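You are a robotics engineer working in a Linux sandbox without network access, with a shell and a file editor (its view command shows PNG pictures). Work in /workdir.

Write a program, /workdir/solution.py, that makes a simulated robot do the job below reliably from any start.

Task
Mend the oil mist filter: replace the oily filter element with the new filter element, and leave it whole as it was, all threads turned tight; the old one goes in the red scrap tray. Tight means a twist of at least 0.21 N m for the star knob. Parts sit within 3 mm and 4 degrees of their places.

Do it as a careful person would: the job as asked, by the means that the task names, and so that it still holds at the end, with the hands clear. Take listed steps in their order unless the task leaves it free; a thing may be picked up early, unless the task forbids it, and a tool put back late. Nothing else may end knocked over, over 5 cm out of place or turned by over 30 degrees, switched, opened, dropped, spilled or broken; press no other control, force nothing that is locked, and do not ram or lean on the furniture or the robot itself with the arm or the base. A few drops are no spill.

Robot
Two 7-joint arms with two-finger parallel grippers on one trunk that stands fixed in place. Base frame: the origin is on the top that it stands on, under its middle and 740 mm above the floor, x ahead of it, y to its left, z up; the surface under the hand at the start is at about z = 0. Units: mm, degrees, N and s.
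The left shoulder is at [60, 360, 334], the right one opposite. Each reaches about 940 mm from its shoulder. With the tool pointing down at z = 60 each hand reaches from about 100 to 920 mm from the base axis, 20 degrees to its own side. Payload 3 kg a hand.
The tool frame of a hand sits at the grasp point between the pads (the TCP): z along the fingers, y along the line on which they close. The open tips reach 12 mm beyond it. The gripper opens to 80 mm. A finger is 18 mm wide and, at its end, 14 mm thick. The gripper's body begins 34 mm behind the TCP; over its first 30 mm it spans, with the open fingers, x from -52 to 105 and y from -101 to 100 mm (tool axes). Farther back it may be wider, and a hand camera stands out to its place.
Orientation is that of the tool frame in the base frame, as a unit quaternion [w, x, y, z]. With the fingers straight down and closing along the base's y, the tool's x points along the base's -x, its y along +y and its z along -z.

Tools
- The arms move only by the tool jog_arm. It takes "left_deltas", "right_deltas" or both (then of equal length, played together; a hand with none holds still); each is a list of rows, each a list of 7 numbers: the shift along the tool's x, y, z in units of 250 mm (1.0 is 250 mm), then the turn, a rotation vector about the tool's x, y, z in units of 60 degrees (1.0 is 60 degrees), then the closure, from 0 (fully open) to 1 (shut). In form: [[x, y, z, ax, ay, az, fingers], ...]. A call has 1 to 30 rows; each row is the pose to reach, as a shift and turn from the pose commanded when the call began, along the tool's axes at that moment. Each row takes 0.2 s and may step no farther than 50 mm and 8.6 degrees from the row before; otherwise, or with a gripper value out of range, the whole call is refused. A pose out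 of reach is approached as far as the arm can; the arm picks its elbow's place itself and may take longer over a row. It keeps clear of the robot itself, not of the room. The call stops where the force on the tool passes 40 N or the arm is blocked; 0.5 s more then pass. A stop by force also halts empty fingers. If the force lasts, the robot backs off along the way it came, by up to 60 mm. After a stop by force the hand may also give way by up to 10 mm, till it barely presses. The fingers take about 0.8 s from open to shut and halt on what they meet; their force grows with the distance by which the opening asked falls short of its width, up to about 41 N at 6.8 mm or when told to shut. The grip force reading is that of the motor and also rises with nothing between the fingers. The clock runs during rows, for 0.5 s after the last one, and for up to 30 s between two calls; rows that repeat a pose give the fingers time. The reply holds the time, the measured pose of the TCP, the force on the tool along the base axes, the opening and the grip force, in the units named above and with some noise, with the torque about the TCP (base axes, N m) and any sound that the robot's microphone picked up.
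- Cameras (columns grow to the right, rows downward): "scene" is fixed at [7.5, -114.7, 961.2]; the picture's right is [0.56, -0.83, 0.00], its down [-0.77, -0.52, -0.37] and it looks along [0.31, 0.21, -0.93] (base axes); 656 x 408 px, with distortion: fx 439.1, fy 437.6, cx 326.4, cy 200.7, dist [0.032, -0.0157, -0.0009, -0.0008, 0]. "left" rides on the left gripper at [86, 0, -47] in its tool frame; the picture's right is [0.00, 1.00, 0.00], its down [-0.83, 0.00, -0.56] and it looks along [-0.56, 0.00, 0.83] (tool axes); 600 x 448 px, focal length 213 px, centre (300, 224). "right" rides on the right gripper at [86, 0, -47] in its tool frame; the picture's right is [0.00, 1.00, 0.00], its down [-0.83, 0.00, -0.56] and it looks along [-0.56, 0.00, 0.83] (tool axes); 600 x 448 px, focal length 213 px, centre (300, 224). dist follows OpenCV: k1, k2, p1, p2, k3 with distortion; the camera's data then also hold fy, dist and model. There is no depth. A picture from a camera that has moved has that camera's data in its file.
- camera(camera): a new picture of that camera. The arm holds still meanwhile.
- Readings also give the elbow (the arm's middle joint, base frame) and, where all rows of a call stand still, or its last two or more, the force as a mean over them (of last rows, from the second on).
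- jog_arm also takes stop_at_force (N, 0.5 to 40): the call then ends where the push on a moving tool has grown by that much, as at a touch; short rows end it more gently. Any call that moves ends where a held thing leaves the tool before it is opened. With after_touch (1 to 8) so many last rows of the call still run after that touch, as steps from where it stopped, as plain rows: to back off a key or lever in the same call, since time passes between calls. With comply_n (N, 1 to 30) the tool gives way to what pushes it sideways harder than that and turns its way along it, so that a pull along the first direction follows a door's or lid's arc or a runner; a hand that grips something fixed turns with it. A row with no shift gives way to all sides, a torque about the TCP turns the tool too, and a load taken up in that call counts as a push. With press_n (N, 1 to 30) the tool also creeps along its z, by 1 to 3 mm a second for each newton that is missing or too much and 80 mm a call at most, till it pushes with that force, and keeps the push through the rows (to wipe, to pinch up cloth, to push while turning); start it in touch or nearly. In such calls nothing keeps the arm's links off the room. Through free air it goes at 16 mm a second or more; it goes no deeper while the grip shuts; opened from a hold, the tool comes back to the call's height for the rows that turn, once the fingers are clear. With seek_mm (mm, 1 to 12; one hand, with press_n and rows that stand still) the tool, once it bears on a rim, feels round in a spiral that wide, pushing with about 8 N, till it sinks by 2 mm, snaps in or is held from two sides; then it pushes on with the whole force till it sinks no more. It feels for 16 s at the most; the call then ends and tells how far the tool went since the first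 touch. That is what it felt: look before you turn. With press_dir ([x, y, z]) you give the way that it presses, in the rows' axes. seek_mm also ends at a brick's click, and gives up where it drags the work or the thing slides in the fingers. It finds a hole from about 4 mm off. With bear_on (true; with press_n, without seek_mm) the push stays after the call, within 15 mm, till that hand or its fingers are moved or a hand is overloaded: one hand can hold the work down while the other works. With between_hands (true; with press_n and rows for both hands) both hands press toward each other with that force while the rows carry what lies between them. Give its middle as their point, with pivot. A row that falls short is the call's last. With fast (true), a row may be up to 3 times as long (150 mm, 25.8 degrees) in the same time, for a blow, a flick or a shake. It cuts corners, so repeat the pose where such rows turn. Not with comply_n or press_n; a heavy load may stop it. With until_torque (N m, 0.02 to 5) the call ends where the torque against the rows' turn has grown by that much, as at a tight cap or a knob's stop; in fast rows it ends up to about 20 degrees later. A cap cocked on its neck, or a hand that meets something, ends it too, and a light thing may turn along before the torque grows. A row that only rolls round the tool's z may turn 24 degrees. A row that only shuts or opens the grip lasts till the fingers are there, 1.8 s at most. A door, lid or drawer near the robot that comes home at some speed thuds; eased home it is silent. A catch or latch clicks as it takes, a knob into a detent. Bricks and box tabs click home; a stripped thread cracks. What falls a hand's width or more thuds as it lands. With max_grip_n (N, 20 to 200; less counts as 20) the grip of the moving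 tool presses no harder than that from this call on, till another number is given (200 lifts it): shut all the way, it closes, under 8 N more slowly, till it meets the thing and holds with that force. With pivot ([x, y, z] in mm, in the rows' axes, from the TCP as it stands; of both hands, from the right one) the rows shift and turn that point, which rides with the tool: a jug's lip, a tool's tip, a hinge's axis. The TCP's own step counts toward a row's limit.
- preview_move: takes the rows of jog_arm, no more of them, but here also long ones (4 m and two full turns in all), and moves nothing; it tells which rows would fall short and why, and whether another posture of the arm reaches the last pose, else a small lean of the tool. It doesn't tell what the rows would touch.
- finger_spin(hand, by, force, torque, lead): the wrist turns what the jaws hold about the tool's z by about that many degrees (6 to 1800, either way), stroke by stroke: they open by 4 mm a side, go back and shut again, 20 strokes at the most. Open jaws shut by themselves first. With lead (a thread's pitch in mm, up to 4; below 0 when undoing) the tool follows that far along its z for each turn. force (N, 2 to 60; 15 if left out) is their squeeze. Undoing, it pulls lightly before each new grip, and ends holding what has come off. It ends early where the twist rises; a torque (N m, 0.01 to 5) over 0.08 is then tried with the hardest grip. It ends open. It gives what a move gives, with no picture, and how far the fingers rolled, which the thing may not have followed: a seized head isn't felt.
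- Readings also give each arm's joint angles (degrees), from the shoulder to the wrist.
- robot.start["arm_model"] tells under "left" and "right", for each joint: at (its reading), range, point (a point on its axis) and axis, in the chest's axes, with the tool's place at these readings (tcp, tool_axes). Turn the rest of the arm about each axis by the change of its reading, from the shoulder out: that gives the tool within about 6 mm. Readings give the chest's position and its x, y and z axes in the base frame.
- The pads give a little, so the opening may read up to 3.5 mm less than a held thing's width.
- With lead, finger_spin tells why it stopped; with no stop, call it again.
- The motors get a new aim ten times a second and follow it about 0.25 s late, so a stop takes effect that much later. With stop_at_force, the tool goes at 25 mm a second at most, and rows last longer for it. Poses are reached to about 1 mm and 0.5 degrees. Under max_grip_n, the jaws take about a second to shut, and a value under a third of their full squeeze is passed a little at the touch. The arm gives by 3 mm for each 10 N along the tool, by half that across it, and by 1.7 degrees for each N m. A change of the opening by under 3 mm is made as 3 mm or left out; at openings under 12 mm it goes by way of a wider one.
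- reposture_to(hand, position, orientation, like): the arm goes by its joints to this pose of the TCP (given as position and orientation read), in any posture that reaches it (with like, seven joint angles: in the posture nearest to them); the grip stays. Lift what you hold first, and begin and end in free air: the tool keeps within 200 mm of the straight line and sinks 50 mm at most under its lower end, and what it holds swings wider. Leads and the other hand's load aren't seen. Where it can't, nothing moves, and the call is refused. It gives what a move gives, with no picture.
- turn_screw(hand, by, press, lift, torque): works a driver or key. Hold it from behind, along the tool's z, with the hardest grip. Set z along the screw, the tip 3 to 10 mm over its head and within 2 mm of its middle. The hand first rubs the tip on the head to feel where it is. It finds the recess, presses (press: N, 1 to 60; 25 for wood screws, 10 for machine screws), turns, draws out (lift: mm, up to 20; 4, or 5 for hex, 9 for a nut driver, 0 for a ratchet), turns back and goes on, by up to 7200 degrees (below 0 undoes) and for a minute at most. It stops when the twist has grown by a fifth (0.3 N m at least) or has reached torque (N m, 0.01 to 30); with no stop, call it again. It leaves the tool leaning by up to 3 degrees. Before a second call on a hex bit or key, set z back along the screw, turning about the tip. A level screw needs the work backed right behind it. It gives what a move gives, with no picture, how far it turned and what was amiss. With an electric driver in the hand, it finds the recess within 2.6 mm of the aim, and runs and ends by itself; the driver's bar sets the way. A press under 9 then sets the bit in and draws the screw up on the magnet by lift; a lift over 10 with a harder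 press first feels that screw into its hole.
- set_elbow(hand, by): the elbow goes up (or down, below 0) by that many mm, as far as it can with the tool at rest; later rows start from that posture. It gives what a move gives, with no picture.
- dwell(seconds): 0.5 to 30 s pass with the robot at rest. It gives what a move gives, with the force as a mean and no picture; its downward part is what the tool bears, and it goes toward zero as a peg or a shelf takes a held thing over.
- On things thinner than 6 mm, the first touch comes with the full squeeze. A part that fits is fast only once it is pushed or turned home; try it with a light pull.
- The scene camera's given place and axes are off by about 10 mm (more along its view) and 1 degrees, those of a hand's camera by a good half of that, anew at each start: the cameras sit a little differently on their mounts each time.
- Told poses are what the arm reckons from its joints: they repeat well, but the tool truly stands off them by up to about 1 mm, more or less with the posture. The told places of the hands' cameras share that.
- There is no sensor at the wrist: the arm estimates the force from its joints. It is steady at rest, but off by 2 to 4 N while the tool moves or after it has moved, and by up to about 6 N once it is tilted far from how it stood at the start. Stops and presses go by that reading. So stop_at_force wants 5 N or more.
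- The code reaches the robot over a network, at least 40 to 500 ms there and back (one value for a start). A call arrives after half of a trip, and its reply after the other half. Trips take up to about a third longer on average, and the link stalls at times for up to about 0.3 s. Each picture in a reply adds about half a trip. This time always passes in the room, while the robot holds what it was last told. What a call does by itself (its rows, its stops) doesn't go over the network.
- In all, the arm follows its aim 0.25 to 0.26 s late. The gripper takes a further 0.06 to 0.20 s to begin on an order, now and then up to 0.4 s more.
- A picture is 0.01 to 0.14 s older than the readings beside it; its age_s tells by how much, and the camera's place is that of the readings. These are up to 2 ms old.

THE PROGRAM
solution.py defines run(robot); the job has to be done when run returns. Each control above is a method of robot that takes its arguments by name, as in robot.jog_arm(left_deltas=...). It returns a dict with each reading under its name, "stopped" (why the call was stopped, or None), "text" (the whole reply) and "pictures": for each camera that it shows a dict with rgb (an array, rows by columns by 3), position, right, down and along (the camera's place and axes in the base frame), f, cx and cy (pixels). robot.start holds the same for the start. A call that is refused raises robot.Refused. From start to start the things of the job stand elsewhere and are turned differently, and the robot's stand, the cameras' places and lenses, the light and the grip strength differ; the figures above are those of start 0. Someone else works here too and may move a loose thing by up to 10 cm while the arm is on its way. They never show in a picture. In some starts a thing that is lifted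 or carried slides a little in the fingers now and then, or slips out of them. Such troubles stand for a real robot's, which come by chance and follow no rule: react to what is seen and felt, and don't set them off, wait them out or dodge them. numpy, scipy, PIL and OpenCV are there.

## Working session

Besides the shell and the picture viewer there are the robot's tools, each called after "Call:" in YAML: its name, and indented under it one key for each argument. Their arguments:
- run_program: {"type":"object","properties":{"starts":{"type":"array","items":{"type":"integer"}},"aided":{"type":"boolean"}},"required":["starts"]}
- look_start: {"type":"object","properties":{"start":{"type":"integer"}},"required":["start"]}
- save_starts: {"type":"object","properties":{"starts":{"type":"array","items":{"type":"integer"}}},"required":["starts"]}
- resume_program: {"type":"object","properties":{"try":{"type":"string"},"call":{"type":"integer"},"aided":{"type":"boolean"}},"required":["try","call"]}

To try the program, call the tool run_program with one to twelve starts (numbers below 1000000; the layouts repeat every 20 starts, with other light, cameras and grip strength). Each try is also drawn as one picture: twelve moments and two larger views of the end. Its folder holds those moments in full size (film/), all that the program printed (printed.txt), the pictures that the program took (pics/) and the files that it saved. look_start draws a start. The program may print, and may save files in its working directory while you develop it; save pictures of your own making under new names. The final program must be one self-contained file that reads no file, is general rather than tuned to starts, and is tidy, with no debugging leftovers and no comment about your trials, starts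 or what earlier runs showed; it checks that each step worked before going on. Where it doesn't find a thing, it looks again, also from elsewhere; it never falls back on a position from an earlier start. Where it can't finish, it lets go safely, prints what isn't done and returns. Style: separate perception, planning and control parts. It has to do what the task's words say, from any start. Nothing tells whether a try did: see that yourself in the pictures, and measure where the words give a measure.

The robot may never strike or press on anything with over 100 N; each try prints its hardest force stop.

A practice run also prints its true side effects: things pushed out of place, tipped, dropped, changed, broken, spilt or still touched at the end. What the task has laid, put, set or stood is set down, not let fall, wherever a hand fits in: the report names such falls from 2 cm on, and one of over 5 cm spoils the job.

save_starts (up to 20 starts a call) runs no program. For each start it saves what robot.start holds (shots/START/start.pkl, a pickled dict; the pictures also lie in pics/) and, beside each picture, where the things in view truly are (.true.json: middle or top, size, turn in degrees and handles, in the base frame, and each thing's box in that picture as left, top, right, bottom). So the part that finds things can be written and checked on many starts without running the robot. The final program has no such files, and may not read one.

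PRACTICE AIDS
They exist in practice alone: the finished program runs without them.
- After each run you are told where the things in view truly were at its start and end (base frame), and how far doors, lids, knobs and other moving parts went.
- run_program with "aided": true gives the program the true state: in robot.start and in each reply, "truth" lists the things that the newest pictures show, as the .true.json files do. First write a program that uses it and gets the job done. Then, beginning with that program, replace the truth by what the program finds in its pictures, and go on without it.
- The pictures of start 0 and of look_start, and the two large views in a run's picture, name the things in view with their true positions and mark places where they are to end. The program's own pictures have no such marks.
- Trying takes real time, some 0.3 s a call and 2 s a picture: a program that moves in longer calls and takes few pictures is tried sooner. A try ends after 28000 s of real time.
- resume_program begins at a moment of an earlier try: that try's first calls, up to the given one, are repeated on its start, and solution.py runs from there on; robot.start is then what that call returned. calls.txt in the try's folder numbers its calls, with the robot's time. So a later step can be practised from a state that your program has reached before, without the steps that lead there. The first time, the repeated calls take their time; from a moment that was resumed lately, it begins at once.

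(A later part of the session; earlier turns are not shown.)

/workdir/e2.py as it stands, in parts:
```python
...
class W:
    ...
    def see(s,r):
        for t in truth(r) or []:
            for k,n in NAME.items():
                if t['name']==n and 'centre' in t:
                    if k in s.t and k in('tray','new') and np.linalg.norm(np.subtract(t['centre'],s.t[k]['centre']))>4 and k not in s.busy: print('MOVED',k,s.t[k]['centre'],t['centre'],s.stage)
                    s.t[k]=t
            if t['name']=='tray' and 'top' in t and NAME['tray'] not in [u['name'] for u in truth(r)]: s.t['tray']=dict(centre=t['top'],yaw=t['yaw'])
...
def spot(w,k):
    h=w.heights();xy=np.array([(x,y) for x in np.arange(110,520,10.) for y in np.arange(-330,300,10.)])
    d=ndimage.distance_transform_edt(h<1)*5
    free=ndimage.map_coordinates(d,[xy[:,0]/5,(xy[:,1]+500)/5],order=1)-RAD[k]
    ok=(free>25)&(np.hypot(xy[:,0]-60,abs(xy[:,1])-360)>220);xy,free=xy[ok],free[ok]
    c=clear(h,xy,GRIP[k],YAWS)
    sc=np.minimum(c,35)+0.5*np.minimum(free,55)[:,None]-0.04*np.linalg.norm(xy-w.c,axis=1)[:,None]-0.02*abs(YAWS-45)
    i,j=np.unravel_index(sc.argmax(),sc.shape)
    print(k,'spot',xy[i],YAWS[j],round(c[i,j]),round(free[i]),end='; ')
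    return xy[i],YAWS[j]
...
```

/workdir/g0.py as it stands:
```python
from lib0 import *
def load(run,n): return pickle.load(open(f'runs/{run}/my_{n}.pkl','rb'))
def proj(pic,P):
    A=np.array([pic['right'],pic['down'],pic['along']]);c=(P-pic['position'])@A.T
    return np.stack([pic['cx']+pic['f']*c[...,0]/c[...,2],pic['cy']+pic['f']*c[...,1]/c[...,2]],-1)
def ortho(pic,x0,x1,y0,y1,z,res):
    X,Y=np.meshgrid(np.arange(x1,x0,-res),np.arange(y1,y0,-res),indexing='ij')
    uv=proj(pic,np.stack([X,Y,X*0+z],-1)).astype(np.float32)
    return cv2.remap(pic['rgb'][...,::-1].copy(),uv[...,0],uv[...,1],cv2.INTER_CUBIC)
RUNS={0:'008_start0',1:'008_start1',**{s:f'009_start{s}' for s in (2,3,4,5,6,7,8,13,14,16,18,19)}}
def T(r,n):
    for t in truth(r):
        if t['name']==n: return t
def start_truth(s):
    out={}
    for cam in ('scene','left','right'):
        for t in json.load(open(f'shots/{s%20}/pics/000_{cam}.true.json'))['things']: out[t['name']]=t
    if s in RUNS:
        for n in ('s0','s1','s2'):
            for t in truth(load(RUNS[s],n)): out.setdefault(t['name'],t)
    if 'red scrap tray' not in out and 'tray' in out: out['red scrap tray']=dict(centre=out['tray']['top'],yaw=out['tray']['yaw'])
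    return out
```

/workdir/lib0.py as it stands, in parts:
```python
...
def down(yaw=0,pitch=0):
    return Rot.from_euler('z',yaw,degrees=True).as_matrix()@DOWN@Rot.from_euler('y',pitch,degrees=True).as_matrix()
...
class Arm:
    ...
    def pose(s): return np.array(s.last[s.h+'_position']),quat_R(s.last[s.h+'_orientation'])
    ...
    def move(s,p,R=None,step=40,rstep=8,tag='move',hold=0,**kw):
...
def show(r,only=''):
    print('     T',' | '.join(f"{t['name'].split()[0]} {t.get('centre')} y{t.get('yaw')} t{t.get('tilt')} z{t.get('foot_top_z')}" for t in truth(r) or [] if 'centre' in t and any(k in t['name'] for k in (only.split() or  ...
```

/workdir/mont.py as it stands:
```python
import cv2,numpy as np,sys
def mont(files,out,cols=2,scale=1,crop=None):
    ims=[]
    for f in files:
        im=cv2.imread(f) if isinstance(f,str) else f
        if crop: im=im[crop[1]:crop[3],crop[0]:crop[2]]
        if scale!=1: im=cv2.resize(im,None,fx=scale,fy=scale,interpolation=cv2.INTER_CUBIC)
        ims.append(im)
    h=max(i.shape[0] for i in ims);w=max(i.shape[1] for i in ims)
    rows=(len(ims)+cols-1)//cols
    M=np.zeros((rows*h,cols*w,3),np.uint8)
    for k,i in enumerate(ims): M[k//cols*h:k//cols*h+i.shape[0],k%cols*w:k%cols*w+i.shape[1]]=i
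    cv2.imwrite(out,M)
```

Call:
run_program:
  starts: [18]
  aided: true

```text
start 18: the program ran to its end; ended at 28 s after 15 calls; force stops 0; side effects: none; picture: runs/011_start18/film.png
truly, at the start (base frame, mm): new filter element middle [230.0, 82.0, 28.0], turned 135.0 degrees; pressure disc middle [210.0, -50.0, 95.0], turned -90.0 degrees; filter dome middle [210.0, -50.0, 72.0], turned -90.0 degrees; star knob middle [210.0, -50.0, 122.0], turned -90.0 degrees; oily filter element middle [210.0, -50.0, 62.0], turned -90.0 degrees; tray top [72.0, -161.0, 4.0], turned -89.0 degrees; filter leaflet middle [473.0, 18.0, 133.0], turned -81.0 degrees; yellow sensor middle [320.0, -582.0, 46.0], turned -90.0 degrees
truly, at the end (base frame, mm): new filter element middle [230.0, 82.0, 28.0], turned 135.0 degrees; pressure disc middle [210.0, -50.0, 95.0], turned -90.0 degrees; filter dome middle [210.0, -50.0, 72.0], turned -90.0 degrees; star knob middle [210.0, -50.0, 122.0], turned -90.0 degrees; oily filter element middle [210.0, -50.0, 62.0], turned -90.0 degrees; tray top [72.0, -161.0, 4.0], turned -89.0 degrees; filter leaflet middle [473.0, 18.0, 133.0], turned -81.0 degrees; red scrap tray middle [72.0, -161.0, 14.0], turned -89.0 degrees; yellow sensor middle [320.0, -582.0, 46.0], turned -90.0 degrees; adapter flange middle [235.0, -525.0, 15.0], turned -90.0 degrees; vent stopper middle [320.0, -642.0, 24.0], turned -90.0 degrees; sensor stand middle [320.0, -610.0, 11.0], turned -90.0 degrees
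, 104.0], 'yaw': -89.0}, {'name': 'red scrap tray', 'centre': [72.0, -161.0, 14.0], 'size': [130.0, 110.0, 28.0], 'yaw': -89.0, 'tilt': 0, 'foot_top_z': [0.0, 28.0]}, {'name': 'filter leaflet', 'centre': [473.0, 18.0, 133.0], 'size': [420.0, 193.0, 265.0], 'yaw': -81.0, 'tilt': 0, 'foot_top_z': [0.0, 265.0]}, {'name': 'yellow sensor', 'centre': [320.0, -582.0, 46.0], 'size': [32.0, 32.0, 80.0], 'yaw': -90.0, 'tilt': 0, 'foot_top_z': [6.0, 86.0]}, {'name': 'vent stopper', 'centre': [320.0, -642.0, 24.0], 'size': [18.0, 18.0, 28.0], 'yaw': -90.0, 'tilt': 0, 'foot_top_z': [10.0, 38.0]}, {'name': 'sensor stand', 'centre': [320.0, -610.0, 11.0], 'size': [110.0, 50.0, 22.0], 'yaw': -90.0, 'tilt': 0, 'foot_top_z': [0.0, 22.0]}], 'pictures': {}}
move t 8.2 p [209.9 -49.9 199.6] e [-0.1  0.1 -0.4] er [ 0.22  0.08 -0.23] F [0.0, -0.7, 0.1] M [0.0, 0.07, 0.05] w 80.0 g 0.0
   J [53.0, -6.7, 17.2, 148.1, 3.1, 38.6, -72.5] [65.1, 311.8, 657.1]
move t 11.2 p [ 105.  -164.8  200.1] e [0.  0.2 0.1] er [0.36 0.01 0.13] F [1.8, 0.6, 0.6] M [-0.05, 0.29, 0.03] w 80.0 g 0.1
   J [60.0, 7.9, 25.2, 130.7, -5.0, 42.6, -51.3] [88.0, 241.0, 637.0]
move t 14.2 p [ 104.9 -164.9   69.9] e [-0.1  0.1 -0.1] er [ 0.22  0.08 -0.01] F [-0.4, -0.6, 1.9] M [0.03, -0.02, 0.11] w 80.0 g 0.1
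   J [66.4, 25.0, 17.1, 130.8, -16.1, 26.4, -43.5] [119.8, 163.0, 587.0]
move t 17.6 p [ 105.4 -164.7  200.2] e [0.4 0.3 0.2] er [0.11 0.04 0.13] F [0.8, -0.3, 0.0] M [-0.14, 0.18, -0.04] w 80.0 g 0.1
   J [60.8, 7.8, 24.3, 130.9, -4.7, 42.2, -51.5] [87.9, 241.0, 637.1]
move t 18.6 p [ 105.3 -165.   200.1] e [33.3 -4.   0.1] er [0.11 0.04 0.13] F [0.5, -0.4, 0.1] M [-0.13, 0.16, -0.03] w 80.0 g 0.0
     ['left hand out of reach, approached as far as the arm can: row 1 (row 1: the arm would meet the other arm; short by 11.0 mm and 0.0 degrees)']
   J [60.8, 7.8, 24.3, 130.8, -4.8, 42.2, -51.5] [87.9, 241.0, 637.1]
move t 21.2 p [ 105.4 -165.    70.2] e [33.4 -4.   0.2] er [0.11 0.04 0.13] F [1.1, -0.6, 0.3] M [0.05, 0.19, 0.06] w 80.0 g 0.1
   J [66.3, 24.9, 17.1, 131.0, -16.2, 26.2, -43.4] [120.0, 163.0, 587.8]
move t 24.4 p [ 105.3 -164.5  200.3] e [33.3 -3.5  0.3] er [0.11 0.04 0.13] F [0.1, -1.4, -2.1] M [0.15, -0.01, -0.06] w 80.0 g 0.0
   J [60.7, 7.7, 24.4, 130.9, -4.7, 42.2, -51.5] [87.2, 241.0, 636.9]
move t 27.5 p [243.2 -53.9 199.8] e [33.2 -3.9 -0.2] er [-0.17  0.19  0.23] F [0.0, -1.8, -0.2] M [0.02, -0.05, 0.01] w 80.0 g 0.2
   J [50.4, -4.2, 15.8, 145.4, 2.1, 38.6, 19.7] [78.1, 302.1, 654.9]
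```

```bash
cd /workdir && python -c "
from mont import *
mont([f'runs/011_start18/my_{n}.png' for n in ['a','b','b2']]+['runs/009_start18/my_s1.png'],'v/a.png',2,1.2)
"; grep -n "text" runs/011_start18/printed.txt | cut -c1-900
```

```text
3:{'stopped': None, 'text': 'left hand would fall short: row 1 (row 1: the arm would meet the other arm; short by 12.0 mm and 0.0 degrees; no clear posture reaches the last pose from here; it does with the tool turned by [0.0, -15.0, 0.0] degrees about the base axes)', 'left hand would fall short': 'row 1 (row 1: the arm would meet the other arm; short by 12.0 mm and 0.0 degrees; no clear posture reaches the last pose from here; it does with the tool turned by [0.0, -15.0, 0.0] degrees about the base axes)', 'truth': [{'name': 'new filter element', 'centre': [230.0, 82.0, 28.0], 'size': [44.0, 44.0, 56.0], 'yaw': 135.0, 'tilt': 0, 'foot_top_z': [0.0, 56.0]}, {'name': 'pressure disc', 'centre': [210.0, -50.0, 95.0], 'size': [44.0, 42.0, 20.0], 'yaw': -90.0, 'tilt': 0, 'foot_top_z': [85.0, 105.0]}, {'name': 'filter dome', 'centre': [210.0, -50.0, 72.0], 'size': [58.0, 58.0, 76.0], 'yaw': -
```

View /workdir/v/a.png

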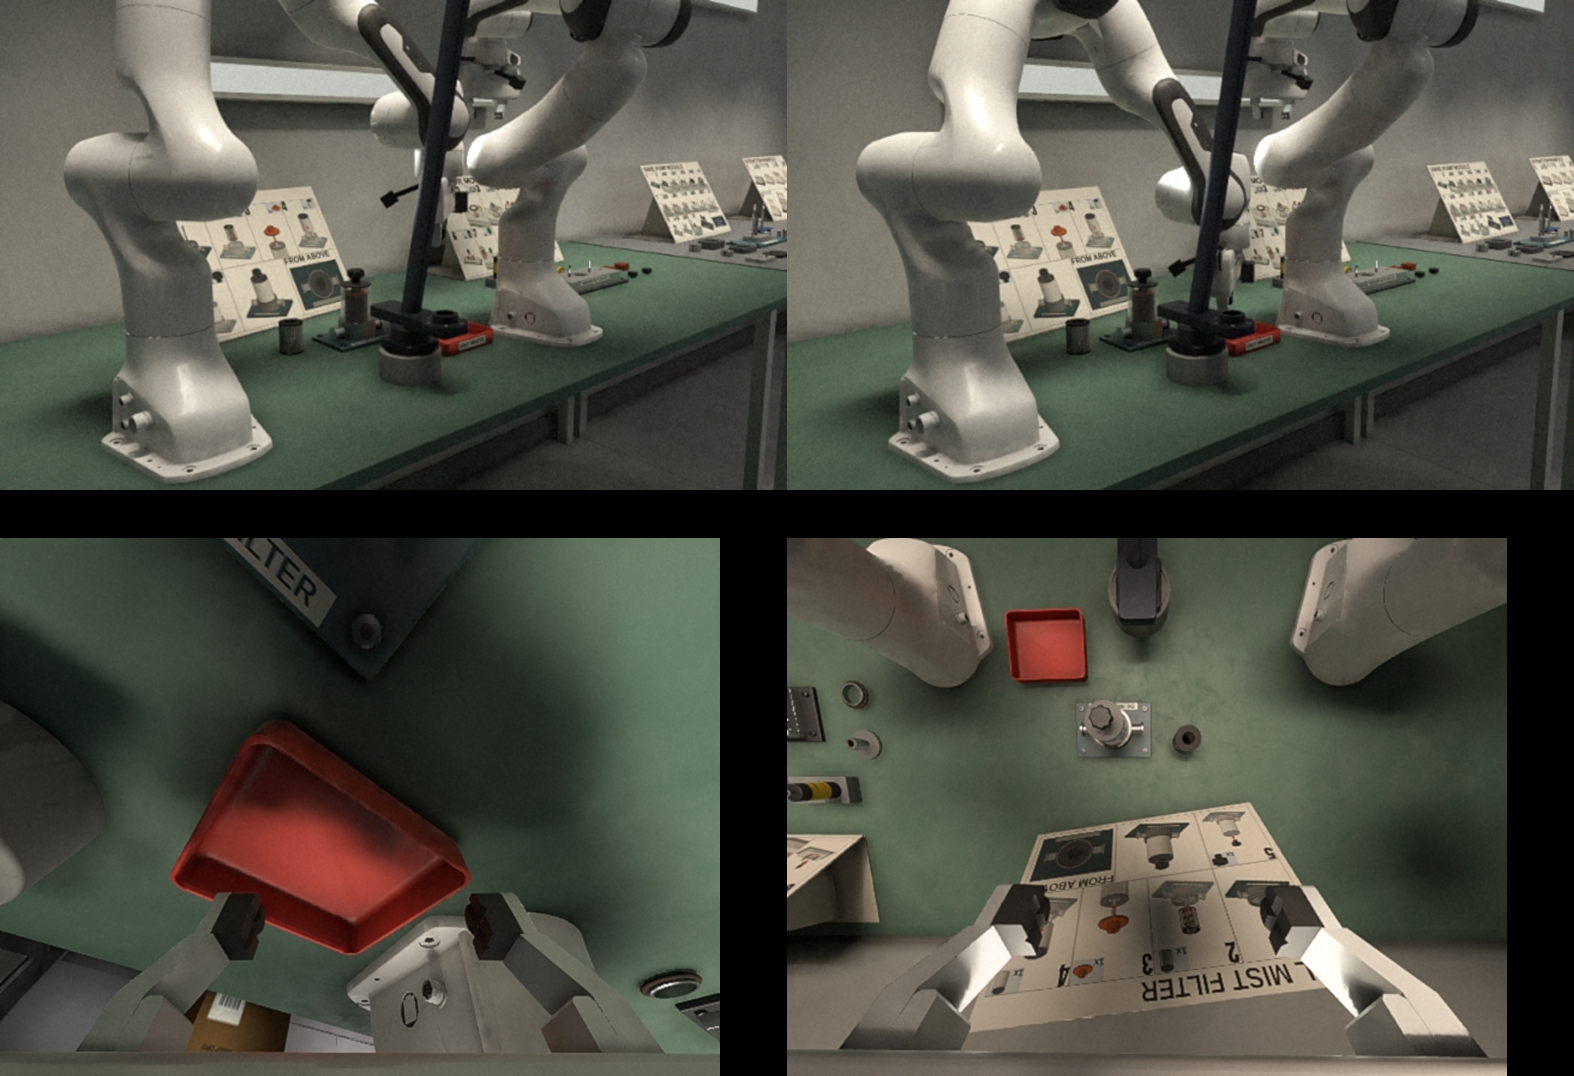

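```bash
cd /workdir && cat > e3.py <<'E'
def run(robot):
    a=Arm(robot,'right'); b=Arm(robot,'left');a.q=b.q=True
    def prev(a,poses):
        rows=[[float(x) for x in [*(a.R.T@(np.array(p)-a.p)/250),0,0,-(y-45)/60,0]] for p,y in poses]
        r=robot.preview_move(right_deltas=rows);return 'short' not in r['text'],r['text']
    for az,rad in ((30,280),(0,480),(45,480),(90,480)):
        k=np.radians(az)
        b.move([60+rad*np.cos(k),360+rad*np.sin(k),430],down(az));a.last=b.last
        a.move([260,100,200],down(45))
        print(az,rad,b.last['left_joint angles'])
        for p in ((164,195),(140,230),(100,170),(200,260)):
            print('  ',p,''.join('%d'%prev(a,[((260,100,200),y),((*p,200),y),((*p,20),y)])[0] for y in range(-15,256,15)))
        a.move([330,0,250])
    print(prev(a,[((260,100,200),0)])[1])
E
cat lib0.py e3.py > solution.py
```

```text
(no output)
```

Call:
run_program:
  starts: [6]
  aided: true

```text
start 6: the program ran to its end; ended at 99 s after 317 calls; force stops 0; side effects: none; picture: runs/012_start6/film.png
truly, at the start (base frame, mm): new filter element middle [164.0, 195.0, 28.0], turned -46.0 degrees; pressure disc middle [260.0, 100.0, 95.0], turned -90.0 degrees; filter dome middle [260.0, 100.0, 72.0], turned -90.0 degrees; star knob middle [260.0, 100.0, 122.0], turned -90.0 degrees; oily filter element middle [260.0, 100.0, 62.0], turned -90.0 degrees; tray top [149.0, -49.0, 4.0], turned -62.0 degrees; filter leaflet middle [524.0, 59.0, 133.0], turned -96.0 degrees
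truly, at the end (base frame, mm): new filter element middle [164.0, 195.0, 28.0], turned -46.0 degrees; pressure disc middle [260.0, 100.0, 95.0], turned -90.0 degrees; filter dome middle [260.0, 100.0, 72.0], turned -90.0 degrees; star knob middle [260.0, 100.0, 122.0], turned -90.0 degrees; oily filter element middle [260.0, 100.0, 62.0], turned -90.0 degrees; tray top [149.0, -49.0, 4.0], turned -62.0 degrees; filter leaflet middle [524.0, 59.0, 133.0], turned -96.0 degrees; red scrap tray middle [149.0, -49.0, 14.0], turned -62.0 degrees
30 280 [-26.9, -52.0, -2.2, 147.8, -1.5, 84.3, 1.7]
   (164, 195) 1100000111110000000
   (140, 230) 0000000000000000000
   (100, 170) 0000000000000000000
   (200, 260) 0000000001111100000
0 480 [-12.3, -14.9, 10.9, 120.2, 3.0, 74.5, -2.5]
   (164, 195) 1100000111111000000
   (140, 230) 0000000000000000000
   (100, 170) 0000000000000000000
   (200, 260) 0000000001111100000
45 480 [-34.5, -14.8, -9.3, 120.1, -2.3, 74.4, 2.1]
   (164, 195) 0000000000000000000
   (140, 230) 0000000000000000000
   (100, 170) 0000111111000000010
   (200, 260) 0000000000000000000
90 480 [-54.6, -17.2, -31.3, 119.9, -9.2, 75.2, 7.3]
   (164, 195) 1000011111100000000
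   (140, 230) 0000000000000000000
   (100, 170) 0000111111000000110
   (200, 260) 0000000000000000000
every row is in reach
```

```bash
cd /workdir
sed -i 's/ok=(free>25)&(np.hypot(xy\[:,0\]-60,abs(xy\[:,1\])-360)>220)/ok=(free>25)\&(np.hypot(xy[:,0]-60,xy[:,1]-360)>250)\&(np.hypot(xy[:,0]-60,xy[:,1]+360)>320)/' e2.py && grep -n "ok=" e2.py; sed -i "s/if k in s.t and k in('tray','new') and np.linalg.norm(np.subtract(t\['centre'\],s.t\[k\]\['centre'\]))>4/if k in s.t and k in('tray','new') and np.linalg.norm(np.subtract(t['centre'],s.t[k]['centre'])[:2])>4/" e2.py; cat lib0.py e2.py > solution.py
```

```text
48:    ok=(free>25)&(np.hypot(xy[:,0]-60,xy[:,1]-360)>250)&(np.hypot(xy[:,0]-60,xy[:,1]+360)>320);xy,free=xy[ok],free[ok]
```

Call:
run_program:
  starts: [0,2,7]
  aided: true

```text
start 0: the program ran to its end; ended at 380 s after 265 calls; force stops 1, the hardest at 43 N; side effects: none; picture: runs/013_start0/film.png
truly, at the start (base frame, mm): new filter element middle [329.0, 192.0, 28.0], turned 135.0 degrees; filter dome middle [260.0, 0.0, 72.0], turned -90.0 degrees; star knob middle [260.0, 0.0, 122.0], turned -90.0 degrees; oily filter element middle [260.0, 0.0, 62.0], turned -90.0 degrees; tray top [291.0, -182.0, 4.0], turned -116.0 degrees; filter leaflet middle [529.0, -18.0, 133.0], turned -100.0 degrees; red scrap tray middle [291.0, -182.0, 14.0], turned -116.0 degrees
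truly, at the end (base frame, mm): new filter element middle [260.0, 0.0, 62.0], turned 135.0 degrees; filter dome middle [260.0, 0.0, 72.0], turned -90.0 degrees; star knob middle [260.0, 0.0, 124.0], turned -86.0 degrees; oily filter element middle [293.0, -181.0, 32.0], turned -105.0 degrees; tray top [291.0, -182.0, 4.0], turned -116.0 degrees; red scrap tray middle [291.0, -182.0, 14.0], turned -116.0 degrees; filter leaflet middle [529.0, -18.0, 133.0], turned -100.0 degrees
strokes 10; knob spot [230. 170.] 30.0 25 63; dome spot [370. 290.] 45.0 44 56; disc spot [150. 120.] 135.0 12 56; new seat 1.8; [34.0, 90.0]; TIGHT disc 12.484004079660103
disc seat 33.1; [85.0, 105.0]; dome seat 1.0; [34.0, 110.0]; knob seat 9.6; STOP screw stopped in row 7 (right hand): the force on the tool passed its limit at 43 N (the reading
tight 7 132.1; [111.0, 137.0]

start 2: the program ran to its end; ended at 138 s after 86 calls; force stops 0; side effects: none; picture: runs/013_start2/film.png
truly, at the start (base frame, mm): new filter element middle [405.0, 126.0, 28.0], turned -73.0 degrees; filter dome middle [310.0, 50.0, 72.0], turned -90.0 degrees; star knob middle [310.0, 50.0, 122.0], turned -90.0 degrees; oily filter element middle [310.0, 50.0, 62.0], turned -90.0 degrees; tray top [385.0, -138.0, 4.0], turned -68.0 degrees; filter leaflet middle [617.0, 140.0, 133.0], turned -88.0 degrees; red scrap tray middle [385.0, -138.0, 14.0], turned -68.0 degrees
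truly, at the end (base frame, mm): new filter element middle [405.0, 126.0, 28.0], turned -73.0 degrees; filter dome middle [310.0, 50.0, 72.0], turned -90.0 degrees; oily filter element middle [310.0, 50.0, 62.0], turned -90.0 degrees; tray top [385.0, -138.0, 4.0], turned -68.0 degrees; red scrap tray middle [385.0, -138.0, 14.0], turned -68.0 degrees; filter leaflet middle [617.0, 140.0, 133.0], turned -88.0 degrees
strokes 10; 
SLID knob_lift [-0.37  0.13  5.2 ] [-32.25 -70.16 161.81] tilt 65 w 0.0 []
     T new [405.0, 126.0, 28.0] y-73.0 t0 z[0.0, 56.0] | filter [310.0, 50.0, 72.0] y-90.0 t0 z[34.0, 110.0] | star [256.0, 41.0, 16.0] y-99.0 t90 z[-7.0, 39.0] | oily [310.0, 50.0, 62.0] y-90.0 t0 z[34.0, 90.0]

start 7: the program ran to its end; ended at 428 s after 273 calls; force stops 0; side effects: none; picture: runs/013_start7/film.png
truly, at the start (base frame, mm): new filter element middle [421.0, 133.0, 28.0], turned -171.0 degrees; pressure disc middle [310.0, 50.0, 95.0], turned -90.0 degrees; filter dome middle [310.0, 50.0, 72.0], turned -90.0 degrees; star knob middle [310.0, 50.0, 122.0], turned -90.0 degrees; oily filter element middle [310.0, 50.0, 62.0], turned -90.0 degrees; tray top [306.0, -141.0, 4.0], turned -106.0 degrees; filter leaflet middle [610.0, 64.0, 133.0], turned -94.0 degrees; red scrap tray middle [306.0, -141.0, 14.0], turned -106.0 degrees
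truly, at the end (base frame, mm): new filter element middle [310.0, 50.0, 62.0], turned -156.0 degrees; pressure disc middle [310.0, 50.0, 95.0], turned -90.0 degrees; filter dome middle [310.0, 51.0, 72.0], turned -90.0 degrees; star knob middle [310.0, 50.0, 122.0], turned -131.0 degrees; oily filter element middle [306.0, -141.0, 32.0], turned -90.0 degrees; tray top [306.0, -141.0, 4.0], turned -106.0 degrees; red scrap tray middle [306.0, -141.0, 14.0], turned -106.0 degrees; filter leaflet middle [610.0, 64.0, 133.0], turned -94.0 degrees
strokes 10; knob spot [310. 230.] 0.0 38 92; dome spot [410. 260.] 30.0 40 60; disc spot [160. 130.] 45.0 22 78; TIGHT new 1.956172705376819
new seat 0.3; [34.0, 90.0]; disc seat -0.7; [85.0, 105.0]; dome seat 0.3; [34.0, 110.0]; knob seat 6.6; tight 9 128.2; [109.0, 135.0]
```

```bash
cd /workdir && python -c "
from g0 import *
from mont import *
for run,ns in (('013_start2',['knob_free','knob_lift']),('013_start0',['disc_near','disc_grip0','disc_rod','disc_in','knob_grip0','knob_rod','knob_in'])):
  for n in ns:
    r=load(run,n);a=r['arm'];print(n,a['time_s'],a['right_position'],a['right_width'],a['right_ft_force'],[l for l in a['text'].split('\n') if not l.startswith(('left','right','chest','time_s'))]);show(r,n[:4])
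mont([f'runs/013_start2/my_{n}.png' for n in ['knob_free','knob_lift','lost']]+[f'runs/013_start0/my_{n}.png' for n in ['disc_near','disc_grip0','disc_rod','disc_in','knob_near','knob_grip0','knob_rod','knob_in','end']],'v/a.png',4,1,crop=(100,60,500,400))
"
```

```text
knob_free 129.9 [310.2, 50.3, 138.2] 32.0 [-2.0, 0.5, -1.5] []
     T star [310.0, 50.0, 133.0] y149.0 t0 z[120.0, 146.0]
knob_lift 131.8 [309.7, 50.2, 178.0] 0.0 [-2.0, 0.6, -0.9] ['stopped in row 4 (right hand): the held thing left the tool; the commanded pose is now the measured one']
     T star [244.0, 90.0, 16.0] y115.0 t65 z[-10.0, 42.0]
disc_near 241.5 [151.3, 120.7, 65.6] 79.9 [-0.4, 1.8, 0.7] []
     T pressure [150.0, 120.0, 10.0] y0.0 t0 z[0.0, 20.0]
disc_grip0 245.1 [152.0, 121.1, 20.8] 17.0 [1.8, 1.5, 1.3] []
     T pressure [152.0, 121.0, 10.0] y-1.0 t0 z[0.0, 20.0]
disc_rod 251.7 [260.6, 0.6, 150.5] 17.0 [-0.3, 1.1, 0.4] []
     T pressure [261.0, 1.0, 140.0] y-91.0 t0 z[130.0, 150.0]
disc_in 253.3 [260.9, 1.0, 139.1] 17.0 [0.9, -1.0, 2.5] ["stopped in row 5 (right hand): the force on the tool changed by as much as was asked; the commanded pose now lies on the row's line, as far along as the tool got"]
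     T pressure [261.0, 1.0, 129.0] y-91.0 t0 z[119.0, 139.0]
knob_grip0 293.4 [231.6, 171.7, 19.4] 31.6 [-0.4, 1.9, 1.3] []
     T star [232.0, 171.0, 13.0] y-35.0 t1 z[0.0, 26.0]
knob_rod 298.9 [261.1, 1.1, 158.8] 31.6 [-1.1, -0.1, 0.6] []
     T star [261.0, 1.0, 153.0] y-94.0 t1 z[139.0, 166.0]
knob_in 301.1 [261.1, 0.6, 137.6] 31.6 [2.4, 0.8, 1.5] ["stopped in row 8 (right hand): the force on the tool changed by as much as was asked; the commanded pose now lies on the row's line, as far along as the tool got"]
     T star [260.0, 0.0, 131.0] y-93.0 t0 z[118.0, 144.0]
```

View /workdir/v/a.png

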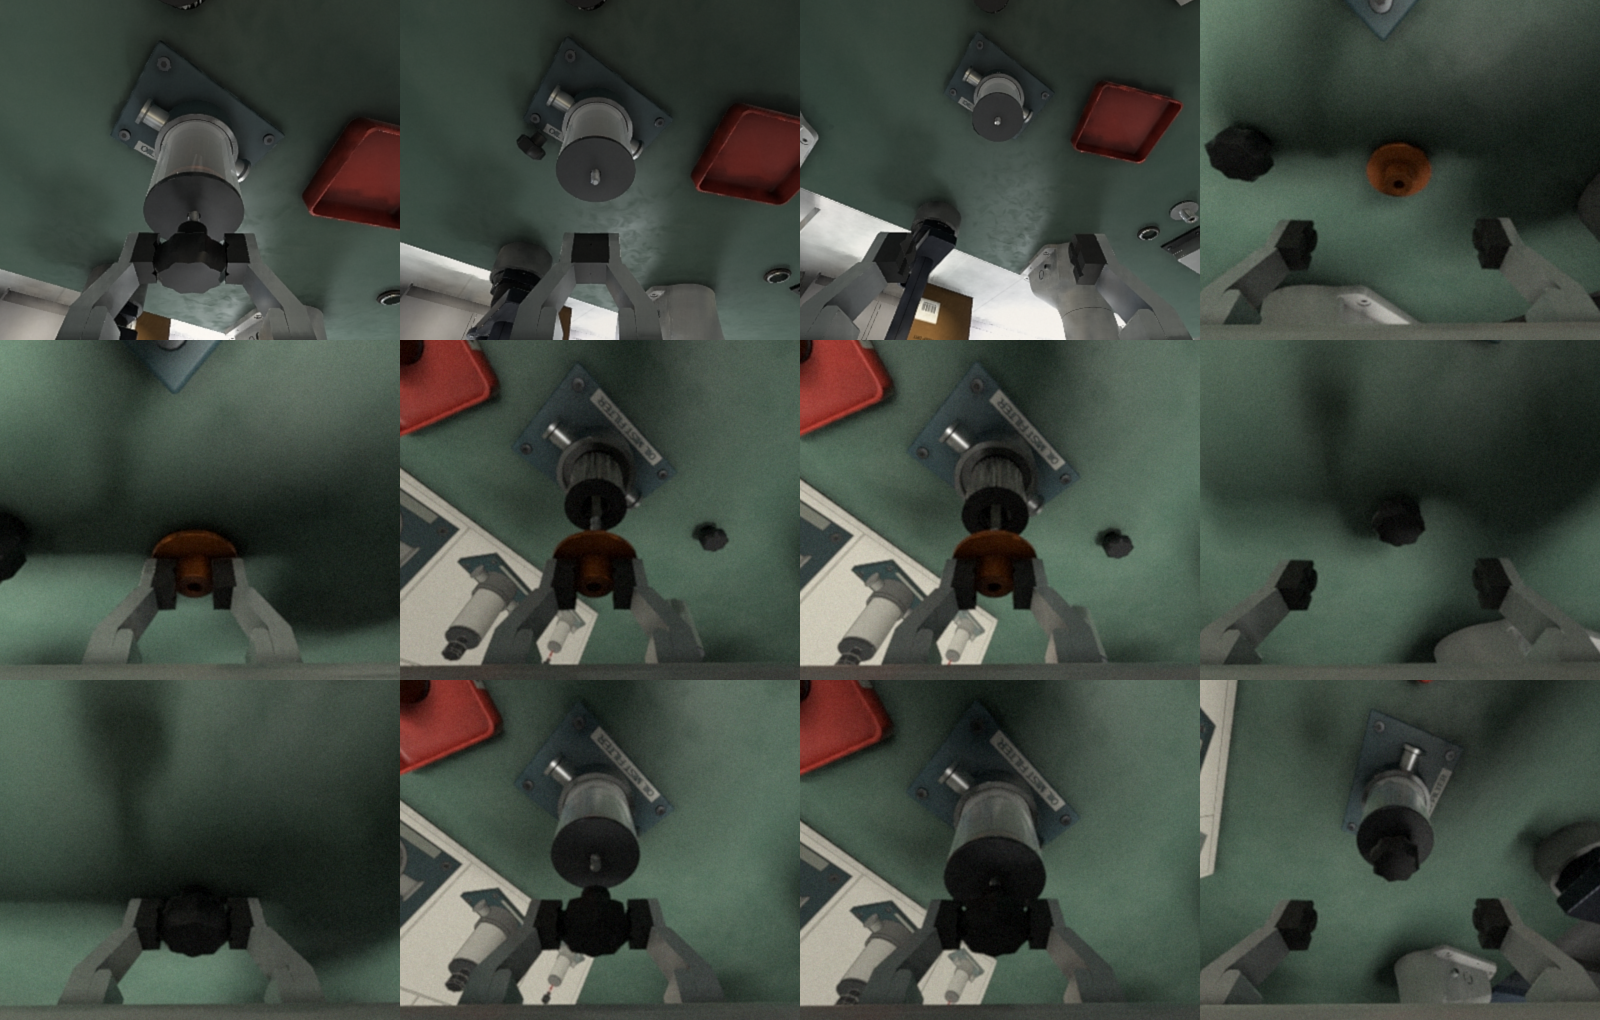

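```bash
cd /workdir
python -c "
from g0 import *
import glob,re
calls=[l.split() for l in open('runs/013_start7/calls.txt')]
for n in 'new_rod new_in disc_near disc_rod disc_in dome_near dome_rod dome_in knob_near knob_rod knob_in end'.split():
    r=load('013_start7',n);a=r['arm'];t=a['time_s']
    k=min((c for c in calls if c[0].isdigit() and c[-1]=='jog_arm'),key=lambda c:abs(float(c[1])-t))
    print(n,k[0],t,a['right_position'],a['right_width'])
"
cat > e3.py <<'E'
def run(robot):
    a=Arm(robot,'right');a.q=True
    a.note=lambda r,tag='':(setattr(a,'last',r),r)[-1]
    w=a.last['right_width'];z0=a.p[2]
    depth={43:60,17:22,57:62,58:62}.get(round(w),0)
    top=z0+10-depth if 0 else z0
    R=down(45)
    for d in [(0,0)]+[(r*np.cos(t),r*np.sin(t)) for r in ((2,3.5) if round(w)==43 else (0.8,1.6,2.4)) for t in np.radians([0,90,180,270])]:
        if round(w)==43: top,low=105,87
        elif round(w)==17: top,low=146,102
        elif w>50: top,low=125,96
        else: top,low=145,128
        a.move([310+d[0],50+d[1],top],R,hold=1,step=10,stop_at_force=10);p0=a.pose()[0]
        r=a.move([310+d[0],50+d[1],low],R,step=2,stop_at_force=7);p=a.pose()[0]
        print(np.array(d),'from',p0-[310,50,0],'to',p-[310,50,0],r['right_ft_force'],r['right_width'])
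        a.p[:2]=310+d[0],50+d[1];a.R=R
        a.move([310+d[0],50+d[1],top],step=8)
E
cat lib0.py e3.py > solution.py
```

```text
new_rod 161 245.5 [309.7, 50.1, 186.5] 42.6
new_in 163 251.8 [310.1, 50.3, 91.3] 42.6
disc_near 174 263.9 [159.9, 131.3, 65.7] 79.4
disc_rod 183 274.4 [309.9, 49.9, 150.4] 17.1
disc_in 185 278.2 [310.4, 50.4, 105.3] 17.1
dome_near 196 290.5 [409.8, 260.2, 111.5] 79.8
dome_rod 205 301.4 [309.9, 49.5, 195.9] 57.4
dome_in 207 307.7 [310.6, 50.4, 100.3] 57.4
knob_near 218 319.6 [310.3, 230.1, 64.0] 80.2
knob_rod 227 330.0 [309.8, 49.8, 159.2] 31.5
knob_in 229 332.7 [310.0, 49.8, 134.6] 31.5
end 272 428.0 [309.9, 49.6, 178.7] 79.8
```

Call:
resume_program:
  try: "013_start7"
  call: 161
  aided: true

```text
start 7: the program ran to its end; ended at 289 s after 27 calls; force stops 0; side effects: mf new is still touched; picture: runs/014_start7/film.png
truly, at the start (base frame, mm): new filter element middle [421.0, 133.0, 28.0], turned -171.0 degrees; pressure disc middle [310.0, 50.0, 95.0], turned -90.0 degrees; filter dome middle [310.0, 50.0, 72.0], turned -90.0 degrees; star knob middle [310.0, 50.0, 122.0], turned -90.0 degrees; oily filter element middle [310.0, 50.0, 62.0], turned -90.0 degrees; tray top [306.0, -141.0, 4.0], turned -106.0 degrees; filter leaflet middle [610.0, 64.0, 133.0], turned -94.0 degrees; red scrap tray middle [306.0, -141.0, 14.0], turned -106.0 degrees
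truly, at the end (base frame, mm): new filter element middle [308.0, 45.0, 75.0], turned -154.0 degrees; pressure disc middle [160.0, 131.0, 10.0], turned -90.0 degrees; filter dome middle [410.0, 260.0, 38.0], turned -105.0 degrees; star knob middle [310.0, 230.0, 13.0], turned -65.0 degrees; oily filter element middle [306.0, -141.0, 32.0], turned -90.0 degrees; tray top [306.0, -141.0, 4.0], turned -106.0 degrees; red scrap tray middle [306.0, -141.0, 14.0], turned -106.0 degrees; filter leaflet middle [610.0, 64.0, 133.0], turned -94.0 degrees
[0 0] from [  0.3   0.5 105.3] to [ 0.5  1.1 91.1] [0.0, 0.0, 1.3] 42.6
[2. 0.] from [  1.9   0.3 105.5] to [ 1.6  0.5 91.3] [-0.6, -0.3, -0.3] 42.6
[0. 2.] from [  0.4   2.  105.2] to [ 0.5  1.6 91.3] [1.1, 0.2, 1.3] 42.6
[-2.  0.] from [ -1.9   0.2 105.2] to [-0.8  0.4 91.3] [3.2, 1.0, 1.4] 42.6
[-0. -2.] from [  0.1  -1.5 104.5] to [ 0.1 -0.7 91.1] [0.3, 2.0, 1.1] 42.6
[3.5 0. ] from [  3.7   0.  104.5] to [ 2.8  1.1 91.6] [0.5, -0.1, 0.3] 42.2
[0.  3.5] from [  0.7   3.5 104.8] to [ 1.2  3.3 91.8] [1.4, -2.0, 1.1] 42.2
[-3.5  0. ] from [ -3.3  -0.1 105.6] to [ -2.6   1.3 100.4] [1.0, 0.0, 0.6] 42.2
[-0.  -3.5] from [  0.3  -3.2 104.7] to [  0.6  -2.7 100.5] [0.2, 0.0, 0.7] 42.2
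```

Call:
resume_program:
  try: "013_start7"
  call: 183
  aided: true

```text
start 7: the program ran to its end; ended at 361 s after 39 calls; force stops 0; side effects: mf disc is still touched; picture: runs/015_start7/film.png
truly, at the start (base frame, mm): new filter element middle [421.0, 133.0, 28.0], turned -171.0 degrees; pressure disc middle [310.0, 50.0, 95.0], turned -90.0 degrees; filter dome middle [310.0, 50.0, 72.0], turned -90.0 degrees; star knob middle [310.0, 50.0, 122.0], turned -90.0 degrees; oily filter element middle [310.0, 50.0, 62.0], turned -90.0 degrees; tray top [306.0, -141.0, 4.0], turned -106.0 degrees; filter leaflet middle [610.0, 64.0, 133.0], turned -94.0 degrees; red scrap tray middle [306.0, -141.0, 14.0], turned -106.0 degrees
truly, at the end (base frame, mm): new filter element middle [310.0, 50.0, 62.0], turned -156.0 degrees; pressure disc middle [309.0, 47.0, 135.0], turned -90.0 degrees; filter dome middle [410.0, 260.0, 38.0], turned -105.0 degrees; star knob middle [310.0, 230.0, 13.0], turned -65.0 degrees; oily filter element middle [306.0, -141.0, 32.0], turned -90.0 degrees; tray top [306.0, -141.0, 4.0], turned -106.0 degrees; red scrap tray middle [306.0, -141.0, 14.0], turned -106.0 degrees; filter leaflet middle [610.0, 64.0, 133.0], turned -94.0 degrees
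[0 0] from [ -0.2  -0.1 145.8] to [  0.5   0.2 105.5] [0.4, 0.2, 1.3] 17.1
[0.8 0. ] from [  1.2   0.5 145.8] to [  0.9   0.4 105.5] [-0.2, 0.4, 0.5] 17.1
[0.  0.8] from [  0.4   1.4 145.7] to [  0.6   0.7 105.2] [0.2, -0.2, 0.9] 17.1
[-0.8  0. ] from [ -0.8   0.1 146.2] to [ -0.1   0.3 105.7] [0.1, 1.4, 0.5] 17.1
[-0.  -0.8] from [ -0.1  -0.9 145.8] to [  0.4  -0.3 105.3] [0.0, -0.1, 0.9] 17.1
[1.6 0. ] from [  1.5   0.5 146.3] to [  1.1   0.3 117.1] [-0.6, -0.1, 0.9] 17.1
[0.  1.6] from [  0.7   1.8 145.7] to [  0.8   1.6 138.9] [-0.4, -0.2, 1.1] 17.1
[-1.6  0. ] from [ -1.3   0.7 145.9] to [ -0.5   0.1 105.4] [4.1, 0.8, 0.2] 17.1
[-0.  -1.6] from [  0.5  -1.2 145.4] to [  0.4  -0.6 105.4] [-0.2, 0.5, 1.5] 17.1
[2.4 0. ] from [  2.7  -0.4 146.1] to [  2.3   0.2 139.4] [0.1, 0.2, 1.0] 17.1
[0.  2.4] from [  0.    2.3 145.6] to [  0.4   2.2 139.4] [-0.1, -0.2, 1.0] 17.1
[-2.4  0. ] from [ -1.9  -0.4 145.7] to [ -2.    0.  139.8] [0.7, 0.0, 0.6] 17.1
[-0.  -2.4] from [  0.3  -2.3 145.7] to [  0.3  -0.7 121.7] [1.4, 4.3, -0.3] 17.1
```

Call:
resume_program:
  try: "013_start7"
  call: 205
  aided: true

```text
start 7: the program ran to its end; ended at 374 s after 39 calls; force stops 0; side effects: mf dome is still touched; picture: runs/016_start7/film.png
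truly, at the start (base frame, mm): new filter element middle [421.0, 133.0, 28.0], turned -171.0 degrees; pressure disc middle [310.0, 50.0, 95.0], turned -90.0 degrees; filter dome middle [310.0, 50.0, 72.0], turned -90.0 degrees; star knob middle [310.0, 50.0, 122.0], turned -90.0 degrees; oily filter element middle [310.0, 50.0, 62.0], turned -90.0 degrees; tray top [306.0, -141.0, 4.0], turned -106.0 degrees; filter leaflet middle [610.0, 64.0, 133.0], turned -94.0 degrees; red scrap tray middle [306.0, -141.0, 14.0], turned -106.0 degrees
truly, at the end (base frame, mm): new filter element middle [310.0, 50.0, 62.0], turned -155.0 degrees; pressure disc middle [310.0, 50.0, 95.0], turned -89.0 degrees; filter dome middle [310.0, 48.0, 96.0], turned -90.0 degrees; star knob middle [310.0, 230.0, 13.0], turned -65.0 degrees; oily filter element middle [306.0, -141.0, 32.0], turned -90.0 degrees; tray top [306.0, -141.0, 4.0], turned -106.0 degrees; red scrap tray middle [306.0, -141.0, 14.0], turned -106.0 degrees; filter leaflet middle [610.0, 64.0, 133.0], turned -94.0 degrees
[0 0] from [ -0.3   0.5 124.7] to [  0.1   0.8 100.6] [-0.2, 0.5, 1.6] 57.4
[0.8 0. ] from [  0.7   1.  125.3] to [  0.4   0.9 113.1] [0.0, -0.4, 0.5] 57.4
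[0.  0.8] from [  0.1   1.9 124.5] to [  0.1   1.6 113.5] [0.4, -0.9, 1.5] 57.4
[-0.8  0. ] from [ -0.9   1.4 125.4] to [ -0.2   1.  100.7] [0.0, -0.3, 1.4] 57.4
[-0.  -0.8] from [ -0.6   0.2 124.9] to [  0.2   0.7 100.5] [0.5, 0.1, 1.3] 57.4
[1.6 0. ] from [  1.8   0.6 124.6] to [  1.3   0.7 113.4] [0.1, 1.0, 1.4] 57.4
[0.  1.6] from [ -0.4   2.1 124.4] to [ -0.1   1.9 113.5] [-0.1, -0.5, 0.0] 57.4
[-1.6  0. ] from [ -1.9   1.1 125.6] to [ -0.8   0.5 100.5] [0.7, -0.8, 1.4] 57.4
[-0.  -1.6] from [ -0.2  -0.6 125.4] to [ -0.3  -0.4 100.5] [0.8, 0.3, 0.5] 57.4
[2.4 0. ] from [  2.1   0.5 124.9] to [  2.    1.  113.6] [0.1, 1.2, 0.3] 57.4
[0.  2.4] from [ -0.1   2.8 125.3] to [  0.    3.7 114.7] [0.3, 0.1, 1.3] 57.4
[-2.4  0. ] from [ -2.4   0.3 124.7] to [ -2.    0.8 113.4] [0.3, -1.1, 0.1] 57.4
[-0.  -2.4] from [ -0.1  -1.6 124.5] to [  0.2  -1.  100.4] [0.5, -0.2, 0.7] 57.4
```

Call:
resume_program:
  try: "013_start7"
  call: 227
  aided: true

```text
start 7: the program ran to its end; ended at 384 s after 39 calls; force stops 0; side effects: mf knob is still touched; picture: runs/017_start7/film.png
truly, at the start (base frame, mm): new filter element middle [421.0, 133.0, 28.0], turned -171.0 degrees; pressure disc middle [310.0, 50.0, 95.0], turned -90.0 degrees; filter dome middle [310.0, 50.0, 72.0], turned -90.0 degrees; star knob middle [310.0, 50.0, 122.0], turned -90.0 degrees; oily filter element middle [310.0, 50.0, 62.0], turned -90.0 degrees; tray top [306.0, -141.0, 4.0], turned -106.0 degrees; filter leaflet middle [610.0, 64.0, 133.0], turned -94.0 degrees; red scrap tray middle [306.0, -141.0, 14.0], turned -106.0 degrees
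truly, at the end (base frame, mm): new filter element middle [310.0, 50.0, 62.0], turned -156.0 degrees; pressure disc middle [310.0, 50.0, 95.0], turned -90.0 degrees; filter dome middle [310.0, 51.0, 72.0], turned -90.0 degrees; star knob middle [310.0, 48.0, 138.0], turned -92.0 degrees; oily filter element middle [306.0, -141.0, 32.0], turned -90.0 degrees; tray top [306.0, -141.0, 4.0], turned -106.0 degrees; red scrap tray middle [306.0, -141.0, 14.0], turned -106.0 degrees; filter leaflet middle [610.0, 64.0, 133.0], turned -94.0 degrees
[0 0] from [ -0.4   0.1 144.4] to [  0.    0.  134.6] [0.1, -0.4, -0.6] 31.5
[0.8 0. ] from [  0.6   0.3 144.9] to [  1.1   0.3 137.8] [-0.9, -0.1, 1.0] 31.5
[0.  0.8] from [  0.6   1.2 144.6] to [  0.5   0.5 137.2] [0.1, -0.4, -0.1] 31.5
[-0.8  0. ] from [ -1.1   0.5 144.6] to [ -0.1  -0.3 134.7] [0.7, 0.5, 1.2] 31.5
[-0.  -0.8] from [  0.   -0.3 145.4] to [  0.1  -0.4 135. ] [-0.2, 0.4, 0.9] 31.5
[1.6 0. ] from [  1.8   0.9 145.1] to [  1.8   0.7 138.8] [-0.1, -0.6, 1.4] 31.5
[0.  1.6] from [ -0.1   1.8 144.8] to [  0.4   1.5 138.8] [-0.1, 0.3, 1.2] 31.5
[-1.6  0. ] from [ -1.6   0.3 144.6] to [  0.   -0.3 135.1] [4.0, -1.3, 0.6] 31.5
[-0.  -1.6] from [  0.4  -1.2 145. ] to [  0.   -0.4 135.2] [-1.5, -0.3, 0.2] 31.5
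[2.4 0. ] from [  2.8   0.5 144.7] to [  2.9   0.  139.6] [0.4, 0.5, 0.9] 31.5
[0.  2.4] from [  0.3   2.3 144.6] to [  0.4   2.3 139.6] [0.5, 0.2, 1.3] 31.5
[-2.4  0. ] from [ -1.7   0.  145. ] to [ -1.5  -0.1 138.4] [1.6, -1.7, 0.9] 31.5
[-0.  -2.4] from [  0.1  -1.8 144.5] to [ -0.1  -0.8 137.6] [-0.3, 0.4, 0.3] 31.5
```

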